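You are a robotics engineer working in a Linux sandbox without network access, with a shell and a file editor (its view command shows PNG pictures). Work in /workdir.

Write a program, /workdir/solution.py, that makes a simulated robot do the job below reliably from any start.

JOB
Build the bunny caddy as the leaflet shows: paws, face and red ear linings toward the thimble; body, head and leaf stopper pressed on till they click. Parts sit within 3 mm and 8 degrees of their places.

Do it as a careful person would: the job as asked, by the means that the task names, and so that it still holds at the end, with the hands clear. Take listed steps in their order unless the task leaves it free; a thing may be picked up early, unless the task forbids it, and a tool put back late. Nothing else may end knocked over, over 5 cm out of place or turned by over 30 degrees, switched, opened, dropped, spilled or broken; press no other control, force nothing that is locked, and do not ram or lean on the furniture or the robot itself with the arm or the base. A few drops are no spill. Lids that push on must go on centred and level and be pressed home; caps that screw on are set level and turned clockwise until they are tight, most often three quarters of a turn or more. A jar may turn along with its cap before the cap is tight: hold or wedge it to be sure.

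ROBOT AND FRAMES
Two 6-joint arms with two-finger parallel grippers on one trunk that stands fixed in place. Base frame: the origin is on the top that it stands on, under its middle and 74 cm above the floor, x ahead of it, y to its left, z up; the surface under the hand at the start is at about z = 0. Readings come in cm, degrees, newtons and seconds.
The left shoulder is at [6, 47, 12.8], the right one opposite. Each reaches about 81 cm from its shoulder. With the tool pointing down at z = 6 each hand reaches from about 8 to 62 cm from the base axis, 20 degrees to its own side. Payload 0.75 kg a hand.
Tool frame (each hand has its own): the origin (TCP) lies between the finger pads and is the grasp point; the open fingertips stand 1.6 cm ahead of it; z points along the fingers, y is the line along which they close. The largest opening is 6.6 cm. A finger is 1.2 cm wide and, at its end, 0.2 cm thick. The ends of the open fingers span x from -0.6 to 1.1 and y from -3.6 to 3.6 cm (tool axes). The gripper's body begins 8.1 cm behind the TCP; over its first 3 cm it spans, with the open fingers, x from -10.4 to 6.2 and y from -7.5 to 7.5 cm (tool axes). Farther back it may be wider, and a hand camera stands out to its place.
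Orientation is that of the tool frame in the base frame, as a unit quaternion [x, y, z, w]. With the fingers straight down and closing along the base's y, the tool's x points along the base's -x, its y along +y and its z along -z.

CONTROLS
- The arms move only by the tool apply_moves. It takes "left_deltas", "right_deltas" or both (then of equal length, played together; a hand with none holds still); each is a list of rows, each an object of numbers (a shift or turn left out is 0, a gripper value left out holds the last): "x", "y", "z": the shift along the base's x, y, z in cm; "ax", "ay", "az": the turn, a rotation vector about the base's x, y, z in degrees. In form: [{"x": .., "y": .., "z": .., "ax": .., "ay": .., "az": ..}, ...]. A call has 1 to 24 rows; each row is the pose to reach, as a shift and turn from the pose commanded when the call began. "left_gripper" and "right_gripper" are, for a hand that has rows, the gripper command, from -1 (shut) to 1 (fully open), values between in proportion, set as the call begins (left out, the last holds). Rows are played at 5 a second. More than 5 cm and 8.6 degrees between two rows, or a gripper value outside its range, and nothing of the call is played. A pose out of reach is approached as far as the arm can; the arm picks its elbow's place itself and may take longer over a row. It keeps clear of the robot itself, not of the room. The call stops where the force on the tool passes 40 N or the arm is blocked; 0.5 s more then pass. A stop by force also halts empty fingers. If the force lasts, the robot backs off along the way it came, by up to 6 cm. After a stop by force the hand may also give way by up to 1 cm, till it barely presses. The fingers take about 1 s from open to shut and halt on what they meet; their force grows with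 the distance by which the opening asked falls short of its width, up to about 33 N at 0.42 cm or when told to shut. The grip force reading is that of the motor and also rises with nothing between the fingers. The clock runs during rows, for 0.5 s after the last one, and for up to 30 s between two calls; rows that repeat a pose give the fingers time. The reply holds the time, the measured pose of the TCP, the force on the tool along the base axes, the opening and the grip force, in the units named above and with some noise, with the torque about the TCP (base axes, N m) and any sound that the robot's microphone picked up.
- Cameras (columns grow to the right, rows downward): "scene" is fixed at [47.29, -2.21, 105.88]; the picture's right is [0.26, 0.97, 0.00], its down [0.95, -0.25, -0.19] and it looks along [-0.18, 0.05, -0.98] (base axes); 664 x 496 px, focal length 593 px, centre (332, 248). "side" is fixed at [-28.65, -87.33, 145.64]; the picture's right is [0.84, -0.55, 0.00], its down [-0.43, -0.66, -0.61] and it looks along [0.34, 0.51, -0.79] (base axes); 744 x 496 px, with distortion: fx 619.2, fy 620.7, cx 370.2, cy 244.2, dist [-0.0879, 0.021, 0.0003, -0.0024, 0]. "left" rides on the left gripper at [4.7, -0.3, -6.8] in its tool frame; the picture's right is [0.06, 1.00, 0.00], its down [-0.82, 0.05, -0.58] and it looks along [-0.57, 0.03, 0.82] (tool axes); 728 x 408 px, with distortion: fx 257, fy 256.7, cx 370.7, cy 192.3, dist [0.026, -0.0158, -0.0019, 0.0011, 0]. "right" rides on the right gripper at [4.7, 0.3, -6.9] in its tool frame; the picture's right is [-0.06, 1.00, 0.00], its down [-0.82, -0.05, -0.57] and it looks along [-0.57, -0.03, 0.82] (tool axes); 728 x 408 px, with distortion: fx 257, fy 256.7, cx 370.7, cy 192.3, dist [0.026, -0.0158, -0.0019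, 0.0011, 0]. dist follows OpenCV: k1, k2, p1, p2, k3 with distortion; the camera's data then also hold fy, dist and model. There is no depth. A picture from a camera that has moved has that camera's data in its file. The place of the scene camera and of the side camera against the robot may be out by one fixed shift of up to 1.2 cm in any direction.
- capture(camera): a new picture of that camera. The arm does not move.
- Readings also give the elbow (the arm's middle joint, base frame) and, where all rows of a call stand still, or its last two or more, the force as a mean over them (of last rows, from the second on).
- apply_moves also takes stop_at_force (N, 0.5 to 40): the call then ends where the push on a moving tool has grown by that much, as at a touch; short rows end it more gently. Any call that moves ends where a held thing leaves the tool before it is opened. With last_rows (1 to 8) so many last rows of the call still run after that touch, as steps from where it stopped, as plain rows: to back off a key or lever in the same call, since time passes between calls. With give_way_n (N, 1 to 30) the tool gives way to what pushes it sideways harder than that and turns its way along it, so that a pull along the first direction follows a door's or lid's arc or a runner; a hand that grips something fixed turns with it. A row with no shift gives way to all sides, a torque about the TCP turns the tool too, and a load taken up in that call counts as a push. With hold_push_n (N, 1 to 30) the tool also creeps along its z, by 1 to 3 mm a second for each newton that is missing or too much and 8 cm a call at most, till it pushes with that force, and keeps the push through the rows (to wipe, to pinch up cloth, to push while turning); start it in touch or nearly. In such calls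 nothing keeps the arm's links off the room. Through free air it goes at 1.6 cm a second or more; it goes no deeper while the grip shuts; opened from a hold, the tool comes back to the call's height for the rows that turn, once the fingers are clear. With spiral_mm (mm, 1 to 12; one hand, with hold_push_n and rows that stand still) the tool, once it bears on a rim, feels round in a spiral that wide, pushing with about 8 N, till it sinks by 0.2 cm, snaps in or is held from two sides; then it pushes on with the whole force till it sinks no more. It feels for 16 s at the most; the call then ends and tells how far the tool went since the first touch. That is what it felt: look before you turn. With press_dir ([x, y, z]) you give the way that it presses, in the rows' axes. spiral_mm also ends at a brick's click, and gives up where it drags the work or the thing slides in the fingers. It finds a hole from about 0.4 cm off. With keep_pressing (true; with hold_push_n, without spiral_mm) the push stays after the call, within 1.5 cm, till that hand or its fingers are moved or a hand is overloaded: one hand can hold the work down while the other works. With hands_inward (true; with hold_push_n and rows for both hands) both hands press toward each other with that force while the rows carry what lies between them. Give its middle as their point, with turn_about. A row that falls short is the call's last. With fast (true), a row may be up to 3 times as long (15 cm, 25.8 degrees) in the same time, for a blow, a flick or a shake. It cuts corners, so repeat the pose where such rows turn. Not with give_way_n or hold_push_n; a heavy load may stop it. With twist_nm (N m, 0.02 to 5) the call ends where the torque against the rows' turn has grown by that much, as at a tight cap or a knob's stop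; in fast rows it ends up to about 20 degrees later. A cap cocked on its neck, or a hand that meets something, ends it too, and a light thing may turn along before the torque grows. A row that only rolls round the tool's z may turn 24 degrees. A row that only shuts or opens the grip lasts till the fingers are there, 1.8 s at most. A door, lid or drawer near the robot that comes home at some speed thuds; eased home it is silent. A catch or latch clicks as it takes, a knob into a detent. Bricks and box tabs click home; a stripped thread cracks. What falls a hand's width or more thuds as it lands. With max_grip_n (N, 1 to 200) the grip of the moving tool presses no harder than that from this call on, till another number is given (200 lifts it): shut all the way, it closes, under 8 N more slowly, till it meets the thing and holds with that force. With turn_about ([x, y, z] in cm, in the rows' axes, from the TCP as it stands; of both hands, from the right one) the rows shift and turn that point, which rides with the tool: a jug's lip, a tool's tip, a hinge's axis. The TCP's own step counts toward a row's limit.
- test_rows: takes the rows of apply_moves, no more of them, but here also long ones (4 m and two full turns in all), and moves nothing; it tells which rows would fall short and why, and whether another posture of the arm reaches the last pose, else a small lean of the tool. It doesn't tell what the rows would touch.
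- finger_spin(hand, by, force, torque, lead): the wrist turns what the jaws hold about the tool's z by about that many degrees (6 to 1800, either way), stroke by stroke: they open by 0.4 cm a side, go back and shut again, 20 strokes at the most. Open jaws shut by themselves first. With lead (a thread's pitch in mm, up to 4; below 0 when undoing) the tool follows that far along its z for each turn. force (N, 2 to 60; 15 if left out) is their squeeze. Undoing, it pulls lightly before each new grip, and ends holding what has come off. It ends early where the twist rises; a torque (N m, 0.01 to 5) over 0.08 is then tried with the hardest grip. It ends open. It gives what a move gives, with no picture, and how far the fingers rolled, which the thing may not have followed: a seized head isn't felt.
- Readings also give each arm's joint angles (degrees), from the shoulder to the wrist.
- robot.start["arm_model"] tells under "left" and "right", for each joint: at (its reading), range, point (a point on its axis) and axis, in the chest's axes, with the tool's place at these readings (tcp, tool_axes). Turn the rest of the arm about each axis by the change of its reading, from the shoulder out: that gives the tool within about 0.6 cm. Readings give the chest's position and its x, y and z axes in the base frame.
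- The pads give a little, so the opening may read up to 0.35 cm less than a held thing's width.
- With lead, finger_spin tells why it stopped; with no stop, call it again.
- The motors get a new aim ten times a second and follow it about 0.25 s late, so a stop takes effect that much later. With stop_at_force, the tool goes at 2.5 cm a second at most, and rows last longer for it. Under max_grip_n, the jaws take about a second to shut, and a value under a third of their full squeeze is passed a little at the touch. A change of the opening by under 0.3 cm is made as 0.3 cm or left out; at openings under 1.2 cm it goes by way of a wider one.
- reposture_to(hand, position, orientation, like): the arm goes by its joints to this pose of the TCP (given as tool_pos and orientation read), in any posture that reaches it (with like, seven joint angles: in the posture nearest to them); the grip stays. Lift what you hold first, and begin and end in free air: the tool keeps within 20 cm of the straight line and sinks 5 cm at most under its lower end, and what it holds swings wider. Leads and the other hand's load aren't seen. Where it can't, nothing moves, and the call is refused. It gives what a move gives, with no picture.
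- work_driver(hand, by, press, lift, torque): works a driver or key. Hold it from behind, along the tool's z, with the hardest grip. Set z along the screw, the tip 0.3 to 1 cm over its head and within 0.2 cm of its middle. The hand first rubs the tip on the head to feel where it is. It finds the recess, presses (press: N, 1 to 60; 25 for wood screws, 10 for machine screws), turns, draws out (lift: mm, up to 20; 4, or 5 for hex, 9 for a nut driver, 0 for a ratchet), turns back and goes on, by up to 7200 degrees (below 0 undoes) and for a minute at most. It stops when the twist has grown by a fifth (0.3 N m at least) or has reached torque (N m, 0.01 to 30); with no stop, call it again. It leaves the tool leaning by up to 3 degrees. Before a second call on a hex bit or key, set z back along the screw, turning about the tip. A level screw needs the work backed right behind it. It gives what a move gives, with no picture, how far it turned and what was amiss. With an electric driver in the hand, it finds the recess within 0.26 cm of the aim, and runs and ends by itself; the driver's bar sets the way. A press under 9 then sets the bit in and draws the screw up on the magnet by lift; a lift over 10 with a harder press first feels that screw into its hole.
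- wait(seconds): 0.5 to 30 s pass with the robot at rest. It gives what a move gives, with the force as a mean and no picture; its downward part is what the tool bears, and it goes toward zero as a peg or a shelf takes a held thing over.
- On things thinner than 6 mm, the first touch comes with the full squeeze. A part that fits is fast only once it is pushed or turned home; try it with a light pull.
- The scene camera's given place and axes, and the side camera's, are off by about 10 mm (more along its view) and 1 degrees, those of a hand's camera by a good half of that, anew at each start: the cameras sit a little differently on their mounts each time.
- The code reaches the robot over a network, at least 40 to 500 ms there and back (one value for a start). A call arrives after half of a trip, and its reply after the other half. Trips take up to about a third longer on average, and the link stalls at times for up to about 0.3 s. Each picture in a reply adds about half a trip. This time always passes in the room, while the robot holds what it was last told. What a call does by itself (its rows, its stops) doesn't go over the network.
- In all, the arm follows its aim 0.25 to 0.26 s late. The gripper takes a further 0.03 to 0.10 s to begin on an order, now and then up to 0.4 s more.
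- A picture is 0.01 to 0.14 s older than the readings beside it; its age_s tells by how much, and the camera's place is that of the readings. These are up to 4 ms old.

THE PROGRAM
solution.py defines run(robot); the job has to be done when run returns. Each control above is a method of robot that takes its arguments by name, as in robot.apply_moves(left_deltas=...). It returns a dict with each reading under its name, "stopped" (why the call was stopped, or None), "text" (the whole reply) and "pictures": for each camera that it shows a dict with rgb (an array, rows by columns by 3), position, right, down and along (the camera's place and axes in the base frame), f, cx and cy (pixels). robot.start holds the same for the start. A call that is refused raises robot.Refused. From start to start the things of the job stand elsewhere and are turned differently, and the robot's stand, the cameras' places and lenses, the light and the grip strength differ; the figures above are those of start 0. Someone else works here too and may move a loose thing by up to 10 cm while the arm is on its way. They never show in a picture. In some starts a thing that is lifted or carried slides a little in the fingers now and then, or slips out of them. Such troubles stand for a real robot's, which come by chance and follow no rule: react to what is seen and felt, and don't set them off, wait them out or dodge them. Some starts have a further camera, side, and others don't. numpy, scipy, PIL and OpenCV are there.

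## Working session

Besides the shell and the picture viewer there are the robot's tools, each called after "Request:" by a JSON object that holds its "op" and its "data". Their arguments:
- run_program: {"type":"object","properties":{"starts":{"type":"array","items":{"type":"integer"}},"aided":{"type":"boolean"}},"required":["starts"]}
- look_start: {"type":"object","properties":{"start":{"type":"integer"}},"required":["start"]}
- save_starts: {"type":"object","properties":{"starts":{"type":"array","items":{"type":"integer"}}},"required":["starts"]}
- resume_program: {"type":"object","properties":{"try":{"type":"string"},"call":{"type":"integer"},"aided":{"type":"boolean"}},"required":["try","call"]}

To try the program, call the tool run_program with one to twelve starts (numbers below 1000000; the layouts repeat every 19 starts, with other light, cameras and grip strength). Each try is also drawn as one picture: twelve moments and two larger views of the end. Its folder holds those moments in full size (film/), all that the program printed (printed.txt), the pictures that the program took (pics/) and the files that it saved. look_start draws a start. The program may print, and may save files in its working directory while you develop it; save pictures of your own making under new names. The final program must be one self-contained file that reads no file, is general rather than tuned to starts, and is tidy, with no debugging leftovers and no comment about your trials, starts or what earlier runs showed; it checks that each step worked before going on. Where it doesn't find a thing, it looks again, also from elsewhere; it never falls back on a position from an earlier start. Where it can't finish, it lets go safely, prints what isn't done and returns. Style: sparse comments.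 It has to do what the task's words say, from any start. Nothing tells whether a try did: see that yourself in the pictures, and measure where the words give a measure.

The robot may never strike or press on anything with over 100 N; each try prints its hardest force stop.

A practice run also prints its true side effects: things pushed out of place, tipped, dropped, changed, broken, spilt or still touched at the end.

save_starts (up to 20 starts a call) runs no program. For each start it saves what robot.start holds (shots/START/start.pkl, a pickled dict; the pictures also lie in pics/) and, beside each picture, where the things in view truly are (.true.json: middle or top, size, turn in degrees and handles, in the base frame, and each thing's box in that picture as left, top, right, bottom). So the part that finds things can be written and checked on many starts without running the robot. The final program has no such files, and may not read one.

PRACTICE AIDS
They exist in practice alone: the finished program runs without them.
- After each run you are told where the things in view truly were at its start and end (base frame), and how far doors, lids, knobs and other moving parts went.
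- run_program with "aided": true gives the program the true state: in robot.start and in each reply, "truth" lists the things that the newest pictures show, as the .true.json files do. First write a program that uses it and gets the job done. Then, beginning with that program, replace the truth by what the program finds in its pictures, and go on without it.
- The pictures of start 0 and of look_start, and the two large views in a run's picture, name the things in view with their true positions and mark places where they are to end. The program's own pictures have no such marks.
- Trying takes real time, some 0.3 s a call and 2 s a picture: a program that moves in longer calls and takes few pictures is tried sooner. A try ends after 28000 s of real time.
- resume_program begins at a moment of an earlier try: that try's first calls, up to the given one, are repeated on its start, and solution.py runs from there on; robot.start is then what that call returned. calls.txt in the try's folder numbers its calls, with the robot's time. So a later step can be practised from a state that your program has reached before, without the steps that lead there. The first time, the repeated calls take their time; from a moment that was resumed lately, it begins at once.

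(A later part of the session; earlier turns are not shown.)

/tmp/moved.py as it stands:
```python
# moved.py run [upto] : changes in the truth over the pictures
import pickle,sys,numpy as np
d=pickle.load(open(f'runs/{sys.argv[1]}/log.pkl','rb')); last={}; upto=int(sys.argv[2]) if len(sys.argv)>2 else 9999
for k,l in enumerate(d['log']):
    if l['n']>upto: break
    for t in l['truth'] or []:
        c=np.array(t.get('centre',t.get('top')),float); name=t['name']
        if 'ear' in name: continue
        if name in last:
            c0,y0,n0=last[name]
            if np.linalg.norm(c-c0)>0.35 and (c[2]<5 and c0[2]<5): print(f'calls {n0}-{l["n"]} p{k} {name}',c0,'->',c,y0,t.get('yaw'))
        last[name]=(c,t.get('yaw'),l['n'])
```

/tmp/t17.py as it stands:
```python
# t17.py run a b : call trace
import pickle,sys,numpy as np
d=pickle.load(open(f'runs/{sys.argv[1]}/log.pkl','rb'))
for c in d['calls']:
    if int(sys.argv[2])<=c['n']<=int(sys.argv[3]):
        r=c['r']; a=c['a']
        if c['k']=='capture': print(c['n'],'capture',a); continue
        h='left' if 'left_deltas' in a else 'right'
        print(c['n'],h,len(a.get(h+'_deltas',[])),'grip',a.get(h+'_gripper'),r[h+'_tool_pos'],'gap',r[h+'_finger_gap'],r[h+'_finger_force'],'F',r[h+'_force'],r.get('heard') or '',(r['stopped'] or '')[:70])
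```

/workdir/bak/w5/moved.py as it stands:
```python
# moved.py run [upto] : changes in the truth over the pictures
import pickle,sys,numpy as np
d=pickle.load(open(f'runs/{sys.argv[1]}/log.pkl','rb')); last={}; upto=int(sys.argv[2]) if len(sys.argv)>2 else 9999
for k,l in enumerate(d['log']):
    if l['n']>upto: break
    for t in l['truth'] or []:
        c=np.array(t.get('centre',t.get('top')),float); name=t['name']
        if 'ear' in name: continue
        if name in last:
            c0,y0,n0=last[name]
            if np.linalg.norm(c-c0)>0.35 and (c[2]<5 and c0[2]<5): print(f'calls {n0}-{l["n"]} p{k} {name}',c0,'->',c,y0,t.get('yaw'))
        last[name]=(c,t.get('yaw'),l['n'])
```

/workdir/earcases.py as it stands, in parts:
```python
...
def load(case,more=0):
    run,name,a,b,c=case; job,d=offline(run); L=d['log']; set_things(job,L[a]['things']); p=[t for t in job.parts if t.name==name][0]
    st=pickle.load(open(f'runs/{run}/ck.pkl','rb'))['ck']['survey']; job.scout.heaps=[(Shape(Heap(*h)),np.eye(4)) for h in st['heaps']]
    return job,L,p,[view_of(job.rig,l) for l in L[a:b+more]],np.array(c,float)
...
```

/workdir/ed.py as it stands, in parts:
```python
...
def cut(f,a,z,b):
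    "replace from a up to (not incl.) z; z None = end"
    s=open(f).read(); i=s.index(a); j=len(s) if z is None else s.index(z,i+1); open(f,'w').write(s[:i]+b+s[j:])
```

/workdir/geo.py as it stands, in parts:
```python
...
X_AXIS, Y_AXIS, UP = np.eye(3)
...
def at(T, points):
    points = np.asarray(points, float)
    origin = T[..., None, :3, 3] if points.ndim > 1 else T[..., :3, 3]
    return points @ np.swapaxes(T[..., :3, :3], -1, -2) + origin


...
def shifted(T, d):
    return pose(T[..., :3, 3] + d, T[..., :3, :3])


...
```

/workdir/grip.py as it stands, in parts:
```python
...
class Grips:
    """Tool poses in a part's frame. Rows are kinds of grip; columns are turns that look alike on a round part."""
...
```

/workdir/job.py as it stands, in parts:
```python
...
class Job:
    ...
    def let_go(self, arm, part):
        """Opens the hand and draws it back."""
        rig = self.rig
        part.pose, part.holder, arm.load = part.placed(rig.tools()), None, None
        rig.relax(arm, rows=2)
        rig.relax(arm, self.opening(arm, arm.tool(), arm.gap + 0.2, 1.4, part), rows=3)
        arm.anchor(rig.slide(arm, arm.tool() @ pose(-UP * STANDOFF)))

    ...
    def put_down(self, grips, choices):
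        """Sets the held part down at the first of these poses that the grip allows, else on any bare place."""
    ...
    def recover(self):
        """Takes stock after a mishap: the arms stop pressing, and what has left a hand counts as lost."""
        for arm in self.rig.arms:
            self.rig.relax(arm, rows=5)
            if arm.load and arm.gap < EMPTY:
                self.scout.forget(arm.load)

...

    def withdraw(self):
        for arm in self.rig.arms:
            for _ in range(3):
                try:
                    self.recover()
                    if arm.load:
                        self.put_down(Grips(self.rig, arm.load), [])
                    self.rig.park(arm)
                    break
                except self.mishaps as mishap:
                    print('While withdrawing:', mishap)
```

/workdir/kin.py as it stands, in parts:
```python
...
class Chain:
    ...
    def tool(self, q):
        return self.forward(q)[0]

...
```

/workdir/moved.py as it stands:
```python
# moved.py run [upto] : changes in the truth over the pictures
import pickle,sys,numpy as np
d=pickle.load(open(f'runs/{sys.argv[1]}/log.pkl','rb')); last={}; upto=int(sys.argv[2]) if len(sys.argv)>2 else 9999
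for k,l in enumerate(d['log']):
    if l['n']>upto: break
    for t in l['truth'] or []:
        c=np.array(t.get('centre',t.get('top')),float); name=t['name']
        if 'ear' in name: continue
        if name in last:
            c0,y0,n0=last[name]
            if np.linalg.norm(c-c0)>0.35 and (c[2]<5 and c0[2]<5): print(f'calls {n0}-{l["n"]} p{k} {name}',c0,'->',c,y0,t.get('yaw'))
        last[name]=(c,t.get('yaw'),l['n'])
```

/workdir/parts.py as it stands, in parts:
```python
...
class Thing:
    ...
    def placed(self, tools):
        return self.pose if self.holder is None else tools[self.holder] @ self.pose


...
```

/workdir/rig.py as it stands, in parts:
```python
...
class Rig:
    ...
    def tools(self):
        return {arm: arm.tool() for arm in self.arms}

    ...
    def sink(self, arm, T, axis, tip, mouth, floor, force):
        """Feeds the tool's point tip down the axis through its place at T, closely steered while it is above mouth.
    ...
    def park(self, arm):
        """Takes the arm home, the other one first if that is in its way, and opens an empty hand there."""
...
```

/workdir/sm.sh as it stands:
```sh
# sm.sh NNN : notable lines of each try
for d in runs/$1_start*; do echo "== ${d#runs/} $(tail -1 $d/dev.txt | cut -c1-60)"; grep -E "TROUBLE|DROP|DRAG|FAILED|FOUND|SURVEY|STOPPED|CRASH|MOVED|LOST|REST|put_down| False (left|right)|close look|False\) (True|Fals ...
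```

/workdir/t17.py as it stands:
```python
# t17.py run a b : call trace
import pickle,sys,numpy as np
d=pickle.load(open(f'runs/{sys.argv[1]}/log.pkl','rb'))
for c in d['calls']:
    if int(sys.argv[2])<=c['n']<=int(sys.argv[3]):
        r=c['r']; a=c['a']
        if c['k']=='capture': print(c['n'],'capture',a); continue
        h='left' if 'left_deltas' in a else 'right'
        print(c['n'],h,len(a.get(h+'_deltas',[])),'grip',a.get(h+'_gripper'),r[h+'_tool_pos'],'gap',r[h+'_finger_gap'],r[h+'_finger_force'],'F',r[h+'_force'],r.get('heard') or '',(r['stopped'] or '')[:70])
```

```bash
cd /workdir && python - <<'E'
from ed import *
cut('job.py','    def withdraw(self):',None,'''    def lower(self, arm):
        """Lowers what the hand holds straight down till it touches something, and lets go."""
        height = at(arm.load.placed(self.rig.tools()), arm.load.shape.cloud)[:, 2].min()
        self.rig.sink(arm, shifted(arm.tool(), -UP * height), UP, np.zeros(3), 0.2, -0.35, 4)
        self.let_go(arm, arm.load)

    def withdraw(self):
        for arm in self.rig.arms:
            for attempt in range(4):
                try:
                    self.recover()
                    if arm.load and attempt < 2:
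                        self.put_down(Grips(self.rig, arm.load), [])
                    elif arm.load:
                        self.lower(arm)
                    self.rig.park(arm)
                    break
                except self.mishaps as mishap:
                    print('While withdrawing:', mishap)
''')
E
cat d2.py; ./b devrun.py d2.py; mkdir -p bak/w9 && cp geo.py kin.py parts.py vision.py arm.py rig.py calib.py find.py grip.py job.py main.py bak/w9/
```

```text
from devrun import *
def run(robot): drive_all(robot)
```

Request:
{"op": "run_program", "data": {"starts": [57,58,59,60,61,62,63,64,65,66], "aided": true}}

```text
start 57: the program ran to its end; ended at 1368 s after 790 calls; force stops 0; side effects: none; picture: runs/027_start57/film.png
truly, at the start (base frame, cm): caddy base middle [29.5, -3.6, 3.7], turned -82.0 degrees; bunny collar middle [35.2, 24.5, 1.3], turned -86.0 degrees; wooden ear middle [43.4, 28.1, 4.4], turned -86.0 degrees; wooden ear middle [43.9, 21.1, 4.4], turned -86.0 degrees; pincushion middle [26.7, -42.3, 2.8], turned -33.0 degrees; wooden spool middle [50.2, -29.3, 1.6], turned -82.0 degrees; thimble middle [44.6, -16.2, 1.1], turned 95.0 degrees; carrot needle tube middle [20.7, -34.9, 1.1], turned 84.0 degrees; bunny body middle [29.4, 38.5, 2.0], turned 149.0 degrees; bunny head middle [16.9, 22.7, 2.4], turned -77.0 degrees; leaf stopper middle [48.6, -11.2, 0.8], turned 72.0 degrees; bunny parts board middle [36.7, 24.1, 1.1], turned -86.0 degrees; caddy notions parts board middle [36.0, -31.6, 1.2], turned -92.0 degrees; leaflet middle [62.3, -3.1, 13.3], turned -88.0 degrees; doll quilt middle [34.1, -58.2, 1.9], its own corners [[31.7, -62.5, 0.1], [25.2, -57.1, 0.1], [47.2, -58.3, 0.1],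 [42.4, -69.7, 0.1]], 26% lying open
truly, at the end (base frame, cm): caddy base middle [29.3, -3.8, 3.7], turned -82.0 degrees; bunny collar middle [31.1, -3.6, 9.0], turned 136.0 degrees; wooden ear middle [31.3, -5.5, 16.1], turned -84.0 degrees; wooden ear middle [30.9, -1.6, 16.1], turned -83.0 degrees; pincushion middle [27.2, 3.2, 3.6], turned 56.0 degrees; wooden spool middle [32.5, -10.8, 4.4], turned -178.0 degrees; thimble middle [25.4, -5.6, 3.4], turned -63.0 degrees; carrot needle tube middle [26.8, -11.4, 3.9], turned 73.0 degrees; bunny body middle [31.6, -3.5, 6.5], turned -83.0 degrees; bunny head middle [31.1, -3.6, 11.8], turned -84.0 degrees; leaf stopper middle [26.8, -11.4, 7.9], turned -115.0 degrees; caddy notions parts board middle [36.0, -31.6, 1.2], turned -92.0 degrees; doll quilt middle [34.1, -58.2, 1.9], its own corners [[31.7, -62.5, 0.1], [25.2, -57.1, 0.1], [47.2, -58.3, 0.1], [42.4, -69.7, 0.1]], 26% lying open; bunny parts board middle [36.6, 24.2, 1.1], turned -86.0 degrees
done 10 calls 790 pics 135

start 58: the program ran to its end; ended at 1686 s after 919 calls; force stops 0; side effects: none; picture: runs/027_start58/film.png
truly, at the start (base frame, cm): caddy base middle [26.7, 2.9, 3.7], turned -98.0 degrees; bunny collar middle [29.0, 33.6, 1.3], turned -85.0 degrees; wooden ear middle [37.1, 37.4, 4.4], turned -85.0 degrees; wooden ear middle [37.8, 30.4, 4.4], turned -85.0 degrees; pincushion middle [39.7, -2.2, 2.0], turned 31.0 degrees; wooden spool middle [26.9, -33.7, 2.9], turned 126.0 degrees; thimble middle [31.2, -45.5, 1.1], turned 41.0 degrees; carrot needle tube middle [41.6, 12.0, 3.2], turned -154.0 degrees; bunny body middle [16.2, 24.1, 2.0], turned -153.0 degrees; bunny head middle [21.7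, 48.2, 2.4], turned 151.0 degrees; leaf stopper middle [13.8, -17.8, 0.8], turned 81.0 degrees; caddy notions parts board middle [27.7, -25.5, 1.2], turned -90.0 degrees; bunny parts board middle [30.5, 33.3, 1.1], turned -85.0 degrees; leaflet middle [56.7, -1.5, 13.3], turned -87.0 degrees; doll quilt middle [29.1, -53.2, 1.9], its own corners [[26.7, -57.5, 0.1], [20.2, -52.1, 0.1], [42.3, -53.2, 0.1], [37.5, -64.7, 0.1]], 26% lying open
truly, at the end (base frame, cm): caddy base middle [18.3, 6.6, 3.7], turned -98.0 degrees; bunny collar middle [20.1, 6.4, 9.0], turned -16.0 degrees; wooden ear middle [19.9, 4.4, 16.1], turned -95.0 degrees; wooden ear middle [20.3, 8.3, 16.1], turned -94.0 degrees; pincushion middle [18.1, 13.8, 3.6], turned -57.0 degrees; wooden spool middle [19.5, -1.1, 4.4], turned 120.0 degrees; thimble middle [13.9, 6.0, 3.4], turned 104.0 degrees; carrot needle tube middle [13.8, 0.0, 3.9], turned 70.0 degrees; bunny body middle [20.6, 6.3, 6.5], turned -94.0 degrees; bunny head middle [20.1, 6.4, 11.8], turned -95.0 degrees; leaf stopper middle [13.8, 0.0, 7.9], turned -18.0 degrees; bunny parts board middle [30.4, 33.3, 1.1], turned -85.0 degrees; doll quilt middle [29.1, -53.2, 1.9], its own corners [[26.7, -57.5, 0.1], [20.2, -52.1, 0.1], [42.3, -53.2, 0.1], [37.5, -64.7, 0.1]], 26% lying open; caddy notions parts board middle [27.7, -25.5, 1.2], turned -90.0 degrees
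done 10 calls 919 pics 175

start 59: the program ran to its end; ended at 1302 s after 774 calls; force stops 0; side effects: none; picture: runs/027_start59/film.png
truly, at the start (base frame, cm): caddy base middle [31.7, 0.6, 3.7], turned -102.0 degrees; bunny collar middle [33.2, 30.8, 1.3], turned -89.0 degrees; wooden ear middle [41.7, 33.9, 4.4], turned -89.0 degrees; wooden ear middle [41.8, 26.9, 4.4], turned -89.0 degrees; pincushion middle [43.3, -16.1, 2.8], turned -8.0 degrees; wooden spool middle [33.4, -42.7, 2.1], turned 134.0 degrees; thimble middle [47.9, -1.0, 1.1], turned -61.0 degrees; carrot needle tube middle [13.4, -7.7, 3.2], turned 70.0 degrees; bunny body middle [36.5, 18.0, 2.8], turned -9.0 degrees; bunny head middle [38.3, 41.2, 3.2], turned -2.0 degrees; leaf stopper middle [41.9, -35.0, 1.6], turned -93.0 degrees; caddy notions parts board middle [33.6, -26.5, 1.2], turned -90.0 degrees; bunny parts board middle [34.7, 30.3, 1.1], turned -89.0 degrees; leaflet middle [61.3, 4.0, 13.3], turned -91.0 degrees; doll quilt middle [34.1, -53.2, 1.9], its own corners [[31.7, -57.5, 0.1], [25.2, -52.1, 0.1], [47.3, -53.2, 0.1], [42.5, -64.7, 0.1]], 26% lying open
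truly, at the end (base frame, cm): caddy base middle [31.7, 0.6, 3.7], turned -102.0 degrees; bunny collar middle [33.4, 0.3, 9.0], turned 68.0 degrees; wooden ear middle [33.9, 2.1, 16.2], turned -100.0 degrees; wooden ear middle [33.1, -1.8, 16.1], turned -101.0 degrees; pincushion middle [32.0, 7.9, 3.6], turned -71.0 degrees; wooden spool middle [32.4, -7.0, 4.4], turned -60.0 degrees; thimble middle [27.3, 0.2, 3.4], turned -126.0 degrees; carrot needle tube middle [26.7, -5.7, 3.9], turned 23.0 degrees; bunny body middle [33.9, 0.1, 6.5], turned -102.0 degrees; bunny head middle [33.4, 0.2, 11.8], turned -101.0 degrees; leaf stopper middle [26.7, -5.7, 7.9], turned -121.0 degrees; doll quilt middle [34.1, -53.2, 1.9], its own corners [[31.7, -57.5, 0.1], [25.2, -52.1, 0.1], [47.3, -53.2, 0.1], [42.5, -64.7, 0.1]], 26% lying open; bunny parts board middle [34.6, 30.3, 1.1], turned -89.0 degrees; caddy notions parts board middle [33.6, -26.5, 1.2], turned -90.0 degrees
done 10 calls 774 pics 133

start 60: the program ran to its end; ended at 1331 s after 673 calls; force stops 0; side effects: none; picture: runs/027_start60/film.png
truly, at the start (base frame, cm): caddy base middle [34.5, 2.6, 3.7], turned -84.0 degrees; bunny collar middle [32.5, 33.5, 1.3], turned -103.0 degrees; wooden ear middle [41.5, 34.5, 4.4], turned -103.0 degrees; wooden ear middle [39.9, 27.7, 4.4], turned -103.0 degrees; pincushion middle [20.9, -37.8, 2.8], turned -162.0 degrees; wooden spool middle [15.3, -22.3, 1.6], turned -90.0 degrees; thimble middle [27.1, -15.5, 1.9], turned 39.0 degrees; carrot needle tube middle [56.8, -26.1, 3.2], turned -161.0 degrees; bunny body middle [37.8, 42.4, 2.8], turned -35.0 degrees; bunny head middle [21.1, -4.2, 2.4], turned -37.0 degrees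; leaf stopper middle [37.9, -33.2, 1.6], turned 107.0 degrees; caddy notions parts board middle [29.9, -25.5, 1.2], turned -85.0 degrees; bunny parts board middle [33.9, 32.7, 1.1], turned -103.0 degrees; leaflet middle [59.9, 2.3, 13.3], turned -89.0 degrees; doll quilt middle [34.1, -53.2, 1.9], its own corners [[31.7, -57.5, 0.1], [25.2, -52.1, 0.1], [47.3, -53.2, 0.1], [42.5, -64.7, 0.1]], 26% lying open
truly, at the end (base frame, cm): caddy base middle [34.2, 2.5, 3.7], turned -83.0 degrees; bunny collar middle [36.0, 2.7, 9.0], turned -68.0 degrees; wooden ear middle [36.0, 0.8, 16.2], turned -86.0 degrees; wooden ear middle [35.8, 4.8, 16.1], turned -85.0 degrees; pincushion middle [32.1, 9.4, 3.6], turned -47.0 degrees; wooden spool middle [37.3, -4.5, 4.4], turned 70.0 degrees; thimble middle [30.1, 0.7, 3.4], turned 147.0 degrees; carrot needle tube middle [31.5, -5.0, 3.9], turned -93.0 degrees; bunny body middle [36.4, 2.8, 6.5], turned -85.0 degrees; bunny head middle [35.9, 2.8, 11.8], turned -86.0 degrees; leaf stopper middle [31.5, -5.0, 7.9], turned -75.0 degrees; bunny parts board middle [33.7, 32.8, 1.1], turned -103.0 degrees; doll quilt middle [34.1, -53.2, 1.9], its own corners [[31.7, -57.5, 0.1], [25.2, -52.1, 0.1], [47.3, -53.2, 0.1], [42.5, -64.7, 0.1]], 26% lying open; caddy notions parts board middle [29.9, -25.5, 1.2], turned -85.0 degrees
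done 10 calls 673 pics 122

start 61: the program ran to its end; ended at 1438 s after 713 calls; force stops 0; side effects: none; picture: runs/027_start61/film.png
truly, at the start (base frame, cm): caddy base middle [30.1, 1.3, 3.7], turned -92.0 degrees; bunny collar middle [32.0, 33.4, 1.3], turned -83.0 degrees; wooden ear middle [40.0, 37.5, 4.4], turned -83.0 degrees; wooden ear middle [40.9, 30.5, 4.4], turned -83.0 degrees; pincushion middle [46.9, 8.0, 2.0], turned 115.0 degrees; wooden spool middle [43.7, -4.3, 2.1], turned 161.0 degrees; thimble middle [48.2, -18.2, 1.1], turned -160.0 degrees; carrot needle tube middle [43.9, -10.2, 3.2], turned 102.0 degrees; bunny body middle [18.4, 19.1, 2.0], turned -140.0 degrees; bunny head middle [51.7, 31.2, 2.4], turned 147.0 degrees; leaf stopper middle [25.9, -26.6, 1.6], turned 107.0 degrees; bunny parts board middle [33.6, 33.1, 1.1], turned -83.0 degrees; caddy notions parts board middle [31.1, -29.5, 1.2], turned -103.0 degrees; leaflet middle [61.7, 4.6, 13.3], turned -88.0 degrees
truly, at the end (base frame, cm): caddy base middle [29.9, 1.3, 3.7], turned -93.0 degrees; bunny collar middle [31.7, 1.2, 9.0], turned -88.0 degrees; wooden ear middle [31.8, 3.2, 16.1], turned -93.0 degrees; wooden ear middle [31.5, -0.7, 16.1], turned -94.0 degrees; pincushion middle [29.0, 8.6, 3.6], turned -178.0 degrees; wooden spool middle [31.8, -6.2, 4.4], turned -163.0 degrees; thimble middle [25.6, 0.2, 3.4], turned 176.0 degrees; carrot needle tube middle [26.0, -5.7, 3.9], turned 78.0 degrees; bunny body middle [32.2, 1.2, 6.5], turned -94.0 degrees; bunny head middle [31.7, 1.2, 11.8], turned -94.0 degrees; leaf stopper middle [26.0, -5.7, 7.9], turned 150.0 degrees; bunny parts board middle [33.4, 33.1, 1.1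], turned -82.0 degrees; caddy notions parts board middle [31.1, -29.5, 1.2], turned -103.0 degrees; doll quilt middle [34.1, -53.2, 1.9], its own corners [[31.7, -57.5, 0.1], [25.2, -52.1, 0.1], [47.3, -53.2, 0.1], [42.5, -64.7, 0.1]], 26% lying open
done 10 calls 713 pics 131

start 62: the program ran to its end; ended at 1465 s after 766 calls; force stops 0; side effects: none; picture: runs/027_start62/film.png
truly, at the start (base frame, cm): caddy base middle [30.9, 0.7, 3.7], turned -73.0 degrees; bunny collar middle [29.3, 33.2, 1.3], turned -96.0 degrees; wooden ear middle [38.1, 35.3, 4.4], turned -96.0 degrees; wooden ear middle [37.4, 28.3, 4.4], turned -96.0 degrees; pincushion middle [33.3, -16.1, 2.4], turned 52.0 degrees; wooden spool middle [22.1, -42.4, 2.5], turned 7.0 degrees; thimble middle [3.7, -7.2, 1.1], turned 88.0 degrees; carrot needle tube middle [20.4, -36.2, 4.0], turned -179.0 degrees; bunny body middle [12.8, 15.0, 2.0], turned 124.0 degrees; bunny head middle [10.7, 23.2, 2.4], turned -106.0 degrees; leaf stopper middle [41.1, -34.7, 1.4], turned -38.0 degrees; caddy notions parts board middle [29.9, -29.6, 1.2], turned -95.0 degrees; bunny parts board middle [30.8, 32.5, 1.1], turned -96.0 degrees; leaflet middle [56.0, -0.2, 13.3], turned -88.0 degrees; doll quilt middle [29.1, -53.2, 1.9], its own corners [[26.7, -57.5, 0.1], [20.2, -52.1, 0.1], [42.2, -53.3, 0.1], [37.4, -64.7, 0.1]], 26% lying open
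truly, at the end (base frame, cm): caddy base middle [30.6, 1.2, 3.7], turned -73.0 degrees; bunny collar middle [32.3, 1.7, 9.0], turned -148.0 degrees; wooden ear middle [31.7, 3.6, 16.1], turned -69.0 degrees; wooden ear middle [33.0, -0.2, 16.1], turned -70.0 degrees; pincushion middle [27.4, 7.7, 3.6], turned -4.0 degrees; wooden spool middle [34.8, -5.2, 4.4], turned -129.0 degrees; thimble middle [27.0, -1.1, 3.4], turned -78.0 degrees; carrot needle tube middle [29.3, -6.7, 3.9], turned 6.0 degrees; bunny body middle [32.8, 1.8, 6.5], turned -73.0 degrees; bunny head middle [32.3, 1.7, 11.8], turned -70.0 degrees; leaf stopper middle [29.3, -6.7, 7.9], turned -156.0 degrees; bunny parts board middle [30.7, 32.6, 1.1], turned -96.0 degrees; caddy notions parts board middle [29.9, -29.6, 1.2], turned -95.0 degrees; doll quilt middle [29.1, -53.2, 1.9], its own corners [[26.7, -57.5, 0.1], [20.2, -52.1, 0.1], [42.2, -53.3, 0.1], [37.4, -64.7, 0.1]], 26% lying open
done 10 calls 766 pics 130

start 63: the program ran to its end; ended at 1412 s after 854 calls; force stops 0; side effects: none; picture: runs/027_start63/film.png
truly, at the start (base frame, cm): caddy base middle [33.4, 2.5, 3.7], turned -88.0 degrees; bunny collar middle [30.2, 28.3, 1.3], turned -92.0 degrees; wooden ear middle [38.8, 31.0, 4.4], turned -92.0 degrees; wooden ear middle [38.6, 24.0, 4.4], turned -92.0 degrees; pincushion middle [18.9, -3.1, 2.0], turned -97.0 degrees; wooden spool middle [44.2, -11.2, 2.1], turned 165.0 degrees; thimble middle [47.1, 3.4, 1.1], turned -52.0 degrees; carrot needle tube middle [13.3, -11.7, 3.2], turned -92.0 degrees; bunny body middle [17.8, 15.5, 2.0], turned -169.0 degrees; bunny head middle [48.1, 30.7, 2.4], turned -63.0 degrees; leaf stopper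 middle [19.4, -31.8, 0.8], turned 158.0 degrees; bunny parts board middle [31.7, 27.7, 1.1], turned -92.0 degrees; caddy notions parts board middle [33.6, -28.0, 1.2], turned -92.0 degrees; leaflet middle [62.4, -0.4, 13.3], turned -89.0 degrees
truly, at the end (base frame, cm): caddy base middle [33.5, 2.3, 3.7], turned -89.0 degrees; bunny collar middle [35.2, 2.4, 9.0], turned -16.0 degrees; wooden ear middle [35.2, 0.3, 16.1], turned -90.0 degrees; wooden ear middle [35.3, 4.3, 16.1], turned -89.0 degrees; pincushion middle [32.2, 9.4, 3.6], turned 4.0 degrees; wooden spool middle [35.8, -5.1, 4.4], turned 130.0 degrees; thimble middle [29.2, 1.0, 3.4], turned 48.0 degrees; carrot needle tube middle [30.0, -5.0, 3.9], turned 42.0 degrees; bunny body middle [35.8, 2.3, 6.5], turned -90.0 degrees; bunny head middle [35.3, 2.3, 11.8], turned -90.0 degrees; leaf stopper middle [30.0, -5.0, 7.9], turned -77.0 degrees; bunny parts board middle [31.8, 27.7, 1.1], turned -92.0 degrees; doll quilt middle [34.1, -53.2, 1.9], its own corners [[31.7, -57.5, 0.1], [25.2, -52.1, 0.1], [47.3, -53.2, 0.1], [42.5, -64.7, 0.1]], 26% lying open; caddy notions parts board middle [33.6, -28.0, 1.2], turned -92.0 degrees
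done 10 calls 854 pics 139

start 64: the program ran to its end; ended at 1484 s after 852 calls; force stops 0; side effects: none; picture: runs/027_start64/film.png
truly, at the start (base frame, cm): caddy base middle [33.1, 0.3, 3.7], turned -81.0 degrees; bunny collar middle [30.0, 28.7, 1.3], turned -80.0 degrees; wooden ear middle [37.8, 33.1, 4.4], turned -80.0 degrees; wooden ear middle [39.1, 26.3, 4.4], turned -80.0 degrees; pincushion middle [36.0, -15.9, 2.8], turned -87.0 degrees; wooden spool middle [35.3, -40.3, 2.9], turned 139.0 degrees; thimble middle [28.3, -43.2, 0.9], turned 8.0 degrees; carrot needle tube middle [21.4, -1.7, 3.2], turned 174.0 degrees; bunny body middle [37.0, 41.1, 3.0], turned 28.0 degrees; bunny head middle [43.9, 20.9, 3.2], turned 134.0 degrees; leaf stopper middle [18.7, -29.8, 1.6], turned 165.0 degrees; bunny parts board middle [31.5, 28.4, 1.1], turned -80.0 degrees; caddy notions parts board middle [29.4, -29.4, 1.2], turned -77.0 degrees; leaflet middle [61.3, -0.2, 13.3], turned -92.0 degrees; doll quilt middle [34.1, -53.2, 1.9], its own corners [[31.7, -57.5, 0.1], [25.2, -52.1, 0.1], [47.2, -53.3, 0.1], [42.4, -64.7, 0.1]], 26% lying open
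truly, at the end (base frame, cm): caddy base middle [41.3, 3.2, 3.7], turned -82.0 degrees; bunny collar middle [43.1, 3.4, 9.0], turned -143.0 degrees; wooden ear middle [42.7, 5.4, 16.1], turned -84.0 degrees; wooden ear middle [43.3, 1.5, 16.2], turned -84.0 degrees; pincushion middle [39.1, 10.1, 3.6], turned -143.0 degrees; wooden spool middle [44.5, -3.8, 4.4], turned -102.0 degrees; thimble middle [37.2, 1.5, 3.4], turned -170.0 degrees; carrot needle tube middle [38.7, -4.4, 3.9], turned -45.0 degrees; bunny body middle [43.6, 3.5, 6.5], turned -83.0 degrees; bunny head middle [43.1, 3.4, 11.8], turned -84.0 degrees; leaf stopper middle [38.7, -4.4, 7.9], turned 178.0 degrees; caddy notions parts board middle [29.4, -29.4, 1.2], turned -77.0 degrees; bunny parts board middle [31.6, 28.2, 1.1], turned -80.0 degrees; doll quilt middle [34.1, -53.2, 1.9], its own corners [[31.7, -57.5, 0.1], [25.2, -52.1, 0.1], [47.2, -53.3, 0.1], [42.4, -64.7, 0.1]], 26% lying open
done 10 calls 852 pics 149

start 65: the program ran to its end; ended at 1652 s after 828 calls; force stops 0; side effects: none; picture: runs/027_start65/film.png
truly, at the start (base frame, cm): caddy base middle [26.7, 8.9, 3.7], turned -99.0 degrees; bunny collar middle [27.1, 36.0, 1.3], turned -90.0 degrees; wooden ear middle [35.6, 39.0, 4.4], turned -90.0 degrees; wooden ear middle [35.6, 32.0, 4.4], turned -90.0 degrees; pincushion middle [24.6, -36.4, 2.0], turned 25.0 degrees; wooden spool middle [42.0, -24.3, 2.1], turned 68.0 degrees; thimble middle [35.8, -31.2, 1.9], turned -34.0 degrees; carrot needle tube middle [18.2, -4.6, 1.1], turned -167.0 degrees; bunny body middle [23.0, 53.4, 2.0], turned 104.0 degrees; bunny head middle [41.5, 21.0, 2.4], turned -9.0 degrees; leaf stopper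 middle [14.9, -2.7, 0.8], turned -177.0 degrees; bunny parts board middle [28.6, 35.5, 1.1], turned -90.0 degrees; leaflet middle [56.9, 10.7, 13.3], turned -88.0 degrees; caddy notions parts board middle [26.7, -20.2, 1.2], turned -92.0 degrees
truly, at the end (base frame, cm): caddy base middle [26.6, 8.9, 3.7], turned -98.0 degrees; bunny collar middle [28.3, 8.7, 9.0], turned 179.0 degrees; wooden ear middle [28.7, 10.6, 16.2], turned -97.0 degrees; wooden ear middle [28.2, 6.7, 16.2], turned -98.0 degrees; pincushion middle [26.5, 16.3, 3.6], turned 142.0 degrees; wooden spool middle [27.7, 1.2, 4.4], turned -49.0 degrees; thimble middle [22.3, 8.3, 3.4], turned 102.0 degrees; carrot needle tube middle [22.0, 2.4, 3.9], turned -146.0 degrees; bunny body middle [28.9, 8.6, 6.5], turned -99.0 degrees; bunny head middle [28.4, 8.7, 11.8], turned -98.0 degrees; leaf stopper middle [22.0, 2.4, 7.9], turned 106.0 degrees; bunny parts board middle [28.3, 35.5, 1.1], turned -90.0 degrees; doll quilt middle [29.1, -48.2, 1.9], its own corners [[26.7, -52.5, 0.1], [20.2, -47.1, 0.1], [42.2, -48.3, 0.1], [37.4, -59.7, 0.1]], 26% lying open; caddy notions parts board middle [26.7, -20.4, 1.2], turned -92.0 degrees
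done 10 calls 828 pics 167

start 66: the program ran to its end; ended at 1065 s after 424 calls; force stops 0; side effects: none; picture: runs/027_start66/film.png
truly, at the start (base frame, cm): caddy base middle [27.7, 4.7, 3.7], turned -89.0 degrees; bunny collar middle [26.2, 32.4, 1.3], turned -88.0 degrees; wooden ear middle [34.6, 35.7, 4.4], turned -88.0 degrees; wooden ear middle [34.8, 28.7, 4.4], turned -88.0 degrees; pincushion middle [29.5, -18.7, 2.8], turned 45.0 degrees; wooden spool middle [42.8, -26.4, 1.6], turned -99.0 degrees; thimble middle [13.7, 2.8, 1.1], turned 50.0 degrees; carrot needle tube middle [2.7, -14.2, 3.2], turned 38.0 degrees; bunny body middle [10.6, 32.0, 2.0], turned 167.0 degrees; bunny head middle [49.1, 33.2, 2.4], turned -86.0 degrees; leaf stopper middle [19.8, -41.8, 0.8], turned -86.0 degrees; bunny parts board middle [27.7, 32.0, 1.1], turned -88.0 degrees; caddy notions parts board middle [28.6, -24.4, 1.2], turned -90.0 degrees; leaflet middle [55.3, 4.8, 13.3], turned -84.0 degrees
truly, at the end (base frame, cm): caddy base middle [29.2, 5.2, 3.7], turned -89.0 degrees; bunny collar middle [31.1, 5.2, 9.0], turned -85.0 degrees; wooden ear middle [34.6, 35.7, 4.4], turned -88.0 degrees; wooden ear middle [34.8, 28.7, 4.4], turned -88.0 degrees; pincushion middle [29.5, -18.7, 2.8], turned 45.0 degrees; wooden spool middle [42.8, -26.4, 1.6], turned -99.0 degrees; thimble middle [13.7, 2.8, 1.1], turned 50.0 degrees; carrot needle tube middle [2.7, -14.2, 3.2], turned 38.0 degrees; bunny body middle [31.5, 5.2, 6.5], turned -91.0 degrees; bunny head middle [30.8, 5.3, 12.5], turned -88.0 degrees; leaf stopper middle [19.8, -41.8, 0.8], turned -86.0 degrees; bunny parts board middle [27.7, 32.0, 1.1], turned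 -88.0 degrees; doll quilt middle [29.1, -53.2, 1.9], its own corners [[26.7, -57.5, 0.1], [20.2, -52.1, 0.1], [42.2, -53.3, 0.1], [37.4, -64.7, 0.1]], 26% lying open; caddy notions parts board middle [28.6, -24.4, 1.2], turned -90.0 degrees
Stopped: gave up on the head: the head was not found
done 2 calls 424 pics 108
```

```bash
cd /workdir && ./sm.sh 027 170 12; grep -v " servo" runs/027_start66/dev.txt | tail -32 | cut -c1-260
```

```text
== 027_start57  790 p135   servo glide [-0.   0.4  0.8] clear 2.0 planned 2
  92 p31  pick body True left REST score -3.4 tilts 48 52 h 1.3 cost 1.00 w 5.38 gap 5.15
 110 p32  put_down body [43.7 -0.4  4.2]
 590 p105   FAILED play stopped in row 8 (right hand): the held thing left the tool; the commanded pose  [ 30.  -4. 136.  10.  71.  20.]
 590 p105 advance TROUBLE the right arm was stopped: stopped in row 8 (right hand): the held thing left the tool; the commanded pose is now the measured one
 606 p110   close look carrot [ 20.6 -36.7   0.9] 2
 606 p110 FOUND carrot [ 20.7 -36.8   0.8] tilt 87 ([21.2, -36.7, 1.1], -74.0, 85)
 620 p112 pick carrot True right REST score -1.8 tilts 41 42 h 5.4 cost 0.44 w 2.48 gap 2.31
 639 p113 put_down carrot [44.  -0.3  1.1]
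== 027_start58  919 p175   servo glide [0.3 0.2 0.3] clear 2.0 planned 2.0
  24 p9   calibration FAILED [0.6 0.6]
 108 p40    close look right ear [36.8 37.9  4.1] 2
 114 p42    close look left ear [16.4 46.7  0.8] 2
 121 p44    close look left ear [ 17.3 -46.8   0.9] 2
 128 p46    close look left ear [ 47.  -13.7   1.5] 2
 182 p63  pick body True left REST score -6.8 tilts 52 52 h 2.6 cost 1.24 w 5.4 gap 5.19
 198 p64  put_down body [30.1 -8.4  4.3]
 345 p87    FAILED play it fell short [ 16. -18. 149. -11.  59. -27.]
 345 p87  servo TROUBLE the left arm was stopped: it fell short
 346 p87  advance TROUBLE the left arm was stopped: it fell short
 650 p138 advance TROUBLE no free way for the right arm
== 027_start59  774 p133   servo glide [0.2 0.1 0.9] clear 2.0 planned 2.0
  80 p31    close look leaf stopper [ 42.1 -34.9   1.7] 2
 313 p66    regard 1 False 0.25 n 4 d [0. 0. 0. 0. 0. 0.]
 657 p118 pick leaf stopper True right REST score -4.0 tilts 1 5 h 1.715 cost 1.54 w 3.43 gap 3.37
 678 p119 put_down leaf stopper [ 27.4 -18.3   1.7]
== 027_start60  673 p122   servo glide [0.3 0.4 1. ] clear 2.0 planned 2.0
 593 p109   regard 1 False 0.20 n 64 d [0. 0. 0. 0. 0. 0.]
== 027_start61  713 p131   servo glide [ 0.2 -0.1  1.2] clear 2.0 planned 2
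  88 p31  confirm TROUBLE the body is not where it was
 106 p36    close look body [15.6 25.1  2. ] 2
 106 p36  FOUND body [15.6 25.1  2. ] tilt 102 ([15.5, 24.9, 2.0], -168.0, 101)
 629 p118   regard 1 False 0.20 n 81 d [ 0.  0.  0.  0.  0. -0.]
== 027_start62  766 p130   servo glide [0.1 0.2 1.1] clear 2.0 planned 2.0
  81 p30    close look left ear [38.3 35.3  4.5] 2
  99 p33  pick body True left REST score -4.1 tilts 49 52 h 1.3 cost 1.00 w 5.38 gap 5.17
 117 p34  put_down body [15.1 -0.9  4.1]
 689 p117   regard 1 False 0.22 n 94 d [0. 0. 0. 0. 0. 0.]
== 027_start63  854 p139   servo glide [ 0.7 -0.   1.1] clear 2.0 planned 2
  91 p31  pick body True left REST score -3.6 tilts 49 52 h 1.3 cost 0.63 w 5.38 gap 5.28
 111 p32  put_down body [17.5  6.8  4.2]
== 027_start64  852 p149   servo glide [0.4 0.1 1. ] clear 2.0 planned 2.0
  21 p9   calibration FAILED []
 105 p40    FAILED play stopped in row 7 (left hand): the held thing left the tool; the commanded pose i [ 16.   7. 130. -53.  71. -24.]
 105 p40  advance TROUBLE the left arm was stopped: stopped in row 7 (left hand): the held thing left the tool; the commanded pose is now the measured one
 121 p45    close look body [37.2 39.8  2.9] 2
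 121 p45  FOUND body [37.2 39.9  2.9] tilt 111 ([37.5, 39.6, 2.9], 29.0, 111)
 135 p47  pick body True left REST score -3.8 tilts 66 45 h 2.6 cost 1.14 w 5.4 gap 5.1
 153 p48  put_down body [25.6  7.3  4.2]
 502 p97  pick thimble True right REST score -2.4 tilts 20 18 h 1.0 cost 0.54 w 1.67 gap 1.75
 521 p98  put_down thimble [14.5 -8.9  0.8]
 539 p101   regard 1 False 0.27 n 85 d [0. 0. 0. 0. 0. 0.]
== 027_start65  828 p167   servo glide [0.2 0.3 1.4] clear 2.0 planned 2.0
  82 p30    close look thimble [ 35.  -31.1   1.9] 2
  90 p32    close look left ear [ 53.4 -11.6   2.1] 2
  96 p34    close look left ear [ 19.5 -31.8   1.5] 2
 102 p36    close look left ear [ 15.9 -45.6   0.9] 2
 142 p52    close look left ear [14.8 40.9  0.8] 2
 148 p54    close look left ear [14.2 40.8  0.6] 2
 155 p56    close look left ear [16.4 43.   1.6] 2
 208 p73  pick body True left REST score -0.7 tilts 13 11 h 2.6 cost 0.16 w 5.4 gap 5.08
 224 p74  put_down body [12.2 18.5  2. ]
 670 p144 pick carrot True right REST score -1.3 tilts 5 5 h 4.7 cost 0.54 w 2.42 gap 2.27
 690 p145 put_down carrot [ 23.  -12.3   2. ]
== 027_start66  420 p108 STOPPED gave up on the head: the head was not foun
 265 p60  inspect head (array([0.05, 0.72, 8.13, 1.68]), False) False ([29.3, 4.6, 12.5], -88.0, 8)
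 282 p62    FAILED play stopped in row 4 (right hand): the held thing left the tool; the commanded pose  [68. 25. 68. -5. 59.  9.]
 282 p62  glide TROUBLE the right arm was stopped: stopped in row 4 (right hand): the held thing left the tool; the commanded pose is now the measured one
 282 p62  insert TROUBLE the right arm was stopped: stopped in row 4 (right hand): the held thing left the tool; the commanded pose is now the measured one
 282 p62  advance TROUBLE the right arm was stopped: stopped in row 4 (right hand): the held thing left the tool; the commanded pose is now the measured one
 301 p67    close look head [31.  -7.3  1.9] 2
 349 p85    close look head [-6.5 42.5  2.6] 2
 356 p87    close look head [63.5 25.1  2.5] 2
 357 p87  advance TROUBLE the head was not found
 373 p92    close look head [29.4  4.6 11.3] 2
 380 p94    close look head [24.1 -8.3  2. ] 2
 418 p108 advance TROUBLE the head was not found
 165 p42    regard 1 True 0.55 n 120 d [-0.15  0.01 -0.13 -0.3   3.38 -0.  ]
 175 p45    measure 3 [0.56 0.79 0.8 ] n [294 618 348] d [-0.01 -0.01  0.01  0.14 -4.06  0.01] 
 189 p45    sink mouth 2.1 -> -0.12 rot [-0.1  0.   0.1] h/side/Fz 319/20/-4 290/11/1 249/5/-3 241/7/0 202/7/-2 200/5/3 152/12/1 121/8/1 85/4/3 7/2/1 -9/2/15 -11/2/16 -11/2/18 -12/3/19 []
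 194 p47    measure 2 [0.66 0.81 0.73] n [221 474 223] d [ 0.06 -0.01 -0.01 -2.77 -1.11  0.  ] 
 194 p47  inspect collar (array([0.05, 0.04, 3.14, 0.  ]), True) False ([29.5, 4.8, 9.0], -78.0, 0)
 194 p47  [collar] t 697 cpu 80
 202 p49    confirm 2 0.64 [ 0.    0.05 -0.12 -0.19  0.51 -0.27] at [48.5 33.3  2.2] tilt 0 ([49.1, 33.2, 2.4], -86.0, 0)
 211 p49  pick head True left seat score -0.3 tilts 0 0 h 2.2 cost 0.16 w 5.2 gap 4.84
 214 p50    regard 1 True 0.75 n 141 d [ 0.04  0.01 -0.06  0.11  0.21 -0.97]
 225 p53    measure 3 [0.63 0.83 0.67] n [321 340 218] d [ 0.02  0.01  0.   -0.13  0.02 -0.22] 
 230 p54    front True extra calls 5 
 242 p54    sink mouth 1.2 -> 0.65 rot [-2.4 -1.3  0. ] h/side/Fz 183/18/1 150/15/3 148/14/0 149/13/-3 151/9/2 138/13/3 124/14/6 120/23/10 92/34/8 77/34/11 70/28/9 65/27/16 []
 247 p56    measure 2 [0.69 0.79 0.77] n [321 378 101] d [-0.03  0.07  0.67  6.66 -3.79  1.8 ] 
 265 p60    measure 4 [0.63 0.84 0.76] n [587 559 251] d [ 0.02  0.05 -0.1   7.09 -4.35 -0.52] 
 265 p60  inspect head (array([0.05, 0.72, 8.13, 1.68]), False) False ([29.3, 4.6, 12.5], -88.0, 8)
 273 p62    confirm 2 0.64 [ 0.03  0.05 -0.03  0.15 -0.02 -0.39] at [28.8  4.7 12.3] tilt 8 ([29.3, 4.6, 12.5], -88.0, 8)
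 281 p62  pick head True right seat score -1.1 tilts 32 24 h 2.2 cost 0.16 w 5.2 gap 4.8
 282 p62    FAILED play stopped in row 4 (right hand): the held thing left the tool; the commanded pose  [68. 25. 68. -5. 59.  9.]
 282 p62  glide TROUBLE the right arm was stopped: stopped in row 4 (right hand): the held thing left the tool; the commanded pose is now the measured one
 282 p62  insert TROUBLE the right arm was stopped: stopped in row 4 (right hand): the held thing left the tool; the commanded pose is now the measured one
 282 p62  advance TROUBLE the right arm was stopped: stopped in row 4 (right hand): the held thing left the tool; the commanded pose is now the measured one
 301 p67    close look head [31.  -7.3  1.9] 2
 349 p85    close look head [-6.5 42.5  2.6] 2
 356 p87    close look head [63.5 25.1  2.5] 2
 357 p87  find TROUBLE the head was not found
 357 p87  advance TROUBLE the head was not found
 373 p92    close look head [29.4  4.6 11.3] 2
 380 p94    close look head [24.1 -8.3  2. ] 2
 418 p108 find TROUBLE the head was not found
 418 p108 advance TROUBLE the head was not found
 420 p108 mount TROUBLE gave up on the head: the head was not found
 420 p108 STOPPED gave up on the head: the head was not found
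```

```bash
cd /workdir && export OMP_NUM_THREADS=1; python t17.py 027_start66 230 244 | cut -c1-160; python t17.py 027_start66 274 286 | cut -c1-160; python moved.py 027_start66 | tail -8; cat t32.py; python t32.py 027_start66 230 243
```

```text
230 capture {'camera': 'right'}
231 left 3 grip None [29.45, 4.82, 14.01] gap 4.84 33.1 F [-1.7, 5.1, -2.3]  
232 left 3 grip None [29.43, 4.79, 13.68] gap 4.84 32.5 F [4.8, -7.2, 3.0]  
233 left 3 grip None [29.33, 4.74, 13.66] gap 4.84 32.8 F [2.0, 0.6, -0.1]  
234 left 3 grip None [29.33, 4.72, 13.67] gap 4.84 32.8 F [-3.2, 6.2, -3.3]  
235 left 3 grip None [29.45, 4.59, 13.7] gap 4.84 33.1 F [1.1, -1.1, 0.3]  
236 left 3 grip None [29.42, 4.54, 13.56] gap 4.84 32.6 F [4.8, -7.0, 4.6]  
237 left 3 grip None [29.41, 4.53, 13.42] gap 4.84 33.3 F [3.8, -6.8, 6.1]  
238 left 3 grip None [29.4, 4.46, 13.38] gap 4.84 31.8 F [5.9, -10.4, 9.8]  
239 left 3 grip None [29.3, 4.38, 13.1] gap 4.8 30.9 F [5.2, -10.5, 7.2]  
240 left 3 grip None [29.29, 4.39, 12.95] gap 4.8 31.0 F [6.6, -14.1, 11.4]  
241 left 3 grip None [29.29, 4.45, 12.89] gap 4.8 31.6 F [4.7, -8.4, 7.2]  
242 left 3 grip None [29.28, 4.48, 12.84] gap 4.8 31.6 F [5.9, -12.7, 16.6]  
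243 left 2 grip None [29.28, 4.48, 12.84] gap 4.8 31.7 F [2.5, -4.4, 1.0]  
244 left 3 grip 0.9393939393939397 [29.24, 4.47, 12.84] gap 6.4 0.1 F [2.7, -4.3, 1.2]  
274 right 4 grip None [28.18, 3.88, 15.14] gap 6.6 0.1 F [6.1, 14.0, 1.0]  
275 right 6 grip None [28.7, 4.77, 13.95] gap 6.6 0.1 F [-5.8, -11.6, -0.7]  
276 right 3 grip None [28.81, 4.98, 13.59] gap 6.6 0.0 F [-2.7, -8.2, 0.9]  
277 right 3 grip None [28.67, 4.98, 13.49] gap 6.6 0.0 F [-4.1, -8.5, -0.5]  
278 right 3 grip None [28.82, 5.02, 12.87] gap 6.6 0.0 F [-4.7, -12.9, -2.4]  
279 right 3 grip None [28.9, 5.17, 12.93] gap 6.6 0.2 F [-3.9, -11.5, -1.3]  
280 right 4 grip -1.0 [28.89, 5.24, 12.93] gap 4.8 33.3 F [-0.3, -3.5, 0.2]  
281 right 7 grip None [28.94, 5.45, 14.44] gap 4.8 32.1 F [-1.7, -2.6, -11.4]  
282 right 5 grip None [29.14, 5.5, 18.19] gap 0.0 25.6 F [-2.2, -3.0, -1.9]  stopped in row 4 (right hand): the held thing left the tool; the comma
283 left 5 grip None [24.06, 40.08, 25.84] gap 6.4 0.3 F [-3.6, 1.8, -2.2]  
284 right 5 grip None [29.15, 5.5, 18.21] gap 0.0 25.9 F [1.3, 1.4, -0.1]  
285 right 15 grip None [24.35, -39.71, 27.09] gap 0.0 25.7 F [6.6, 3.7, 4.2]  
286 right 4 grip 1.0 [24.29, -39.7, 27.07] gap 6.6 0.2 F [-1.5, -0.1, -0.7]  
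calls 273-288 p62 caddy base [27.6  4.8  3.7] -> [29.2  5.2  3.7] -89.0 -89.0
from off import *
job,d=offline(sys.argv[1])
for c in d['calls']:
    if int(sys.argv[2])<=c['n']<=int(sys.argv[3]) and c['k']!='capture':
        r=c['r']; a=c['a']; h='left' if 'left_deltas' in a else 'right'; arm=job.rig.arms[h=='right']; arm.read(r)
        print(c['n'],h,len(a[h+'_deltas']),arm.q.round(0),r[h+'_joint angles'],r[h+'_tool_pos'],np.array([*a[h+'_deltas'][-1].values()]).round(1), r['clock'])
        if len(sys.argv)>4 and c['n']==int(sys.argv[4]): print(r['text'][:900])
231 left 3 [ -61.   25.   71.    0.   83. -122.] [60.9, 25.2, 0.0, 71.4, 0.0, 82.6, 121.6] [29.45, 4.82, 14.01] [-0.2 -0.  -0.7  0.1 -0.3 -0.9] 565.6
232 left 3 [ -61.   25.   72.    0.   82. -121.] [61.0, 25.2, 0.0, 72.0, -0.1, 81.8, 121.4] [29.43, 4.79, 13.68] [-0.  -0.1 -0.2 -0.2 -0.1 -0.2] 567.2
233 left 3 [ -61.   25.   72.    0.   82. -121.] [61.1, 25.2, 0.0, 72.1, 0.1, 81.7, 121.3] [29.33, 4.74, 13.66] [-0.1 -0.1  0.  -0.4  0.2  0. ] 568.9
234 left 3 [ -61.   25.   72.    0.   82. -121.] [61.1, 25.2, 0.0, 72.0, 0.1, 81.7, 121.3] [29.33, 4.72, 13.67] [ 0.1 -0.   0.  -0.1 -0.3 -0. ] 570.5
235 left 3 [ -61.   25.   72.    0.   81. -121.] [61.1, 25.2, 0.0, 72.0, -0.1, 81.2, 121.2] [29.45, 4.59, 13.7] [ 0.1 -0.1  0.  -0.2 -0.2 -0. ] 572.1
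236 left 3 [ -61.   25.   72.   -0.   81. -121.] [61.1, 25.2, 0.0, 72.3, 0.0, 80.9, 121.5] [29.42, 4.54, 13.56] [-0.   0.1 -0.2  0.1  0.1  0.6] 573.7
237 left 3 [ -61.   25.   72.    0.   81. -122.] [61.1, 25.2, 0.0, 72.5, 0.0, 80.5, 121.5] [29.41, 4.53, 13.42] [-0.   0.  -0.2 -0.1 -0.  -0. ] 575.4
238 left 3 [ -61.   25.   73.   -0.   80. -122.] [61.1, 25.1, 0.0, 72.8, 0.2, 80.1, 121.5] [29.4, 4.46, 13.38] [-0.   0.  -0.2 -0.1 -0.  -0. ] 576.9
239 left 3 [ -61.   25.   74.   -0.   79. -122.] [61.2, 25.0, 0.0, 73.6, 0.3, 79.1, 121.5] [29.3, 4.38, 13.1] [-0.   0.  -0.2 -0.1 -0.  -0. ] 578.6
240 left 3 [ -61.   25.   74.   -0.   78. -122.] [61.2, 24.8, 0.0, 74.1, 0.3, 78.5, 121.5] [29.29, 4.39, 12.95] [ 0.   0.1 -0.2  0.1 -0.1 -0. ] 580.2
241 left 3 [ -61.   25.   74.   -0.   78. -122.] [61.3, 24.6, 0.0, 74.5, 0.2, 78.0, 121.5] [29.29, 4.45, 12.89] [-0.   0.2 -0.5  0.3 -0.  -0. ] 581.8
242 left 3 [ -61.   24.   75.   -0.   77. -122.] [61.3, 24.2, 0.0, 75.3, 0.1, 77.2, 121.5] [29.28, 4.48, 12.84] [-0.   0.  -0.5 -0.1 -0.1 -0. ] 583.4
243 left 2 [ -61.   24.   75.   -0.   77. -122.] [61.3, 24.2, 0.0, 75.4, 0.1, 77.1, 121.5] [29.28, 4.48, 12.84] [-0.  -0.5  1.5 -1.9 -0.5 -0.2] 584.9
```

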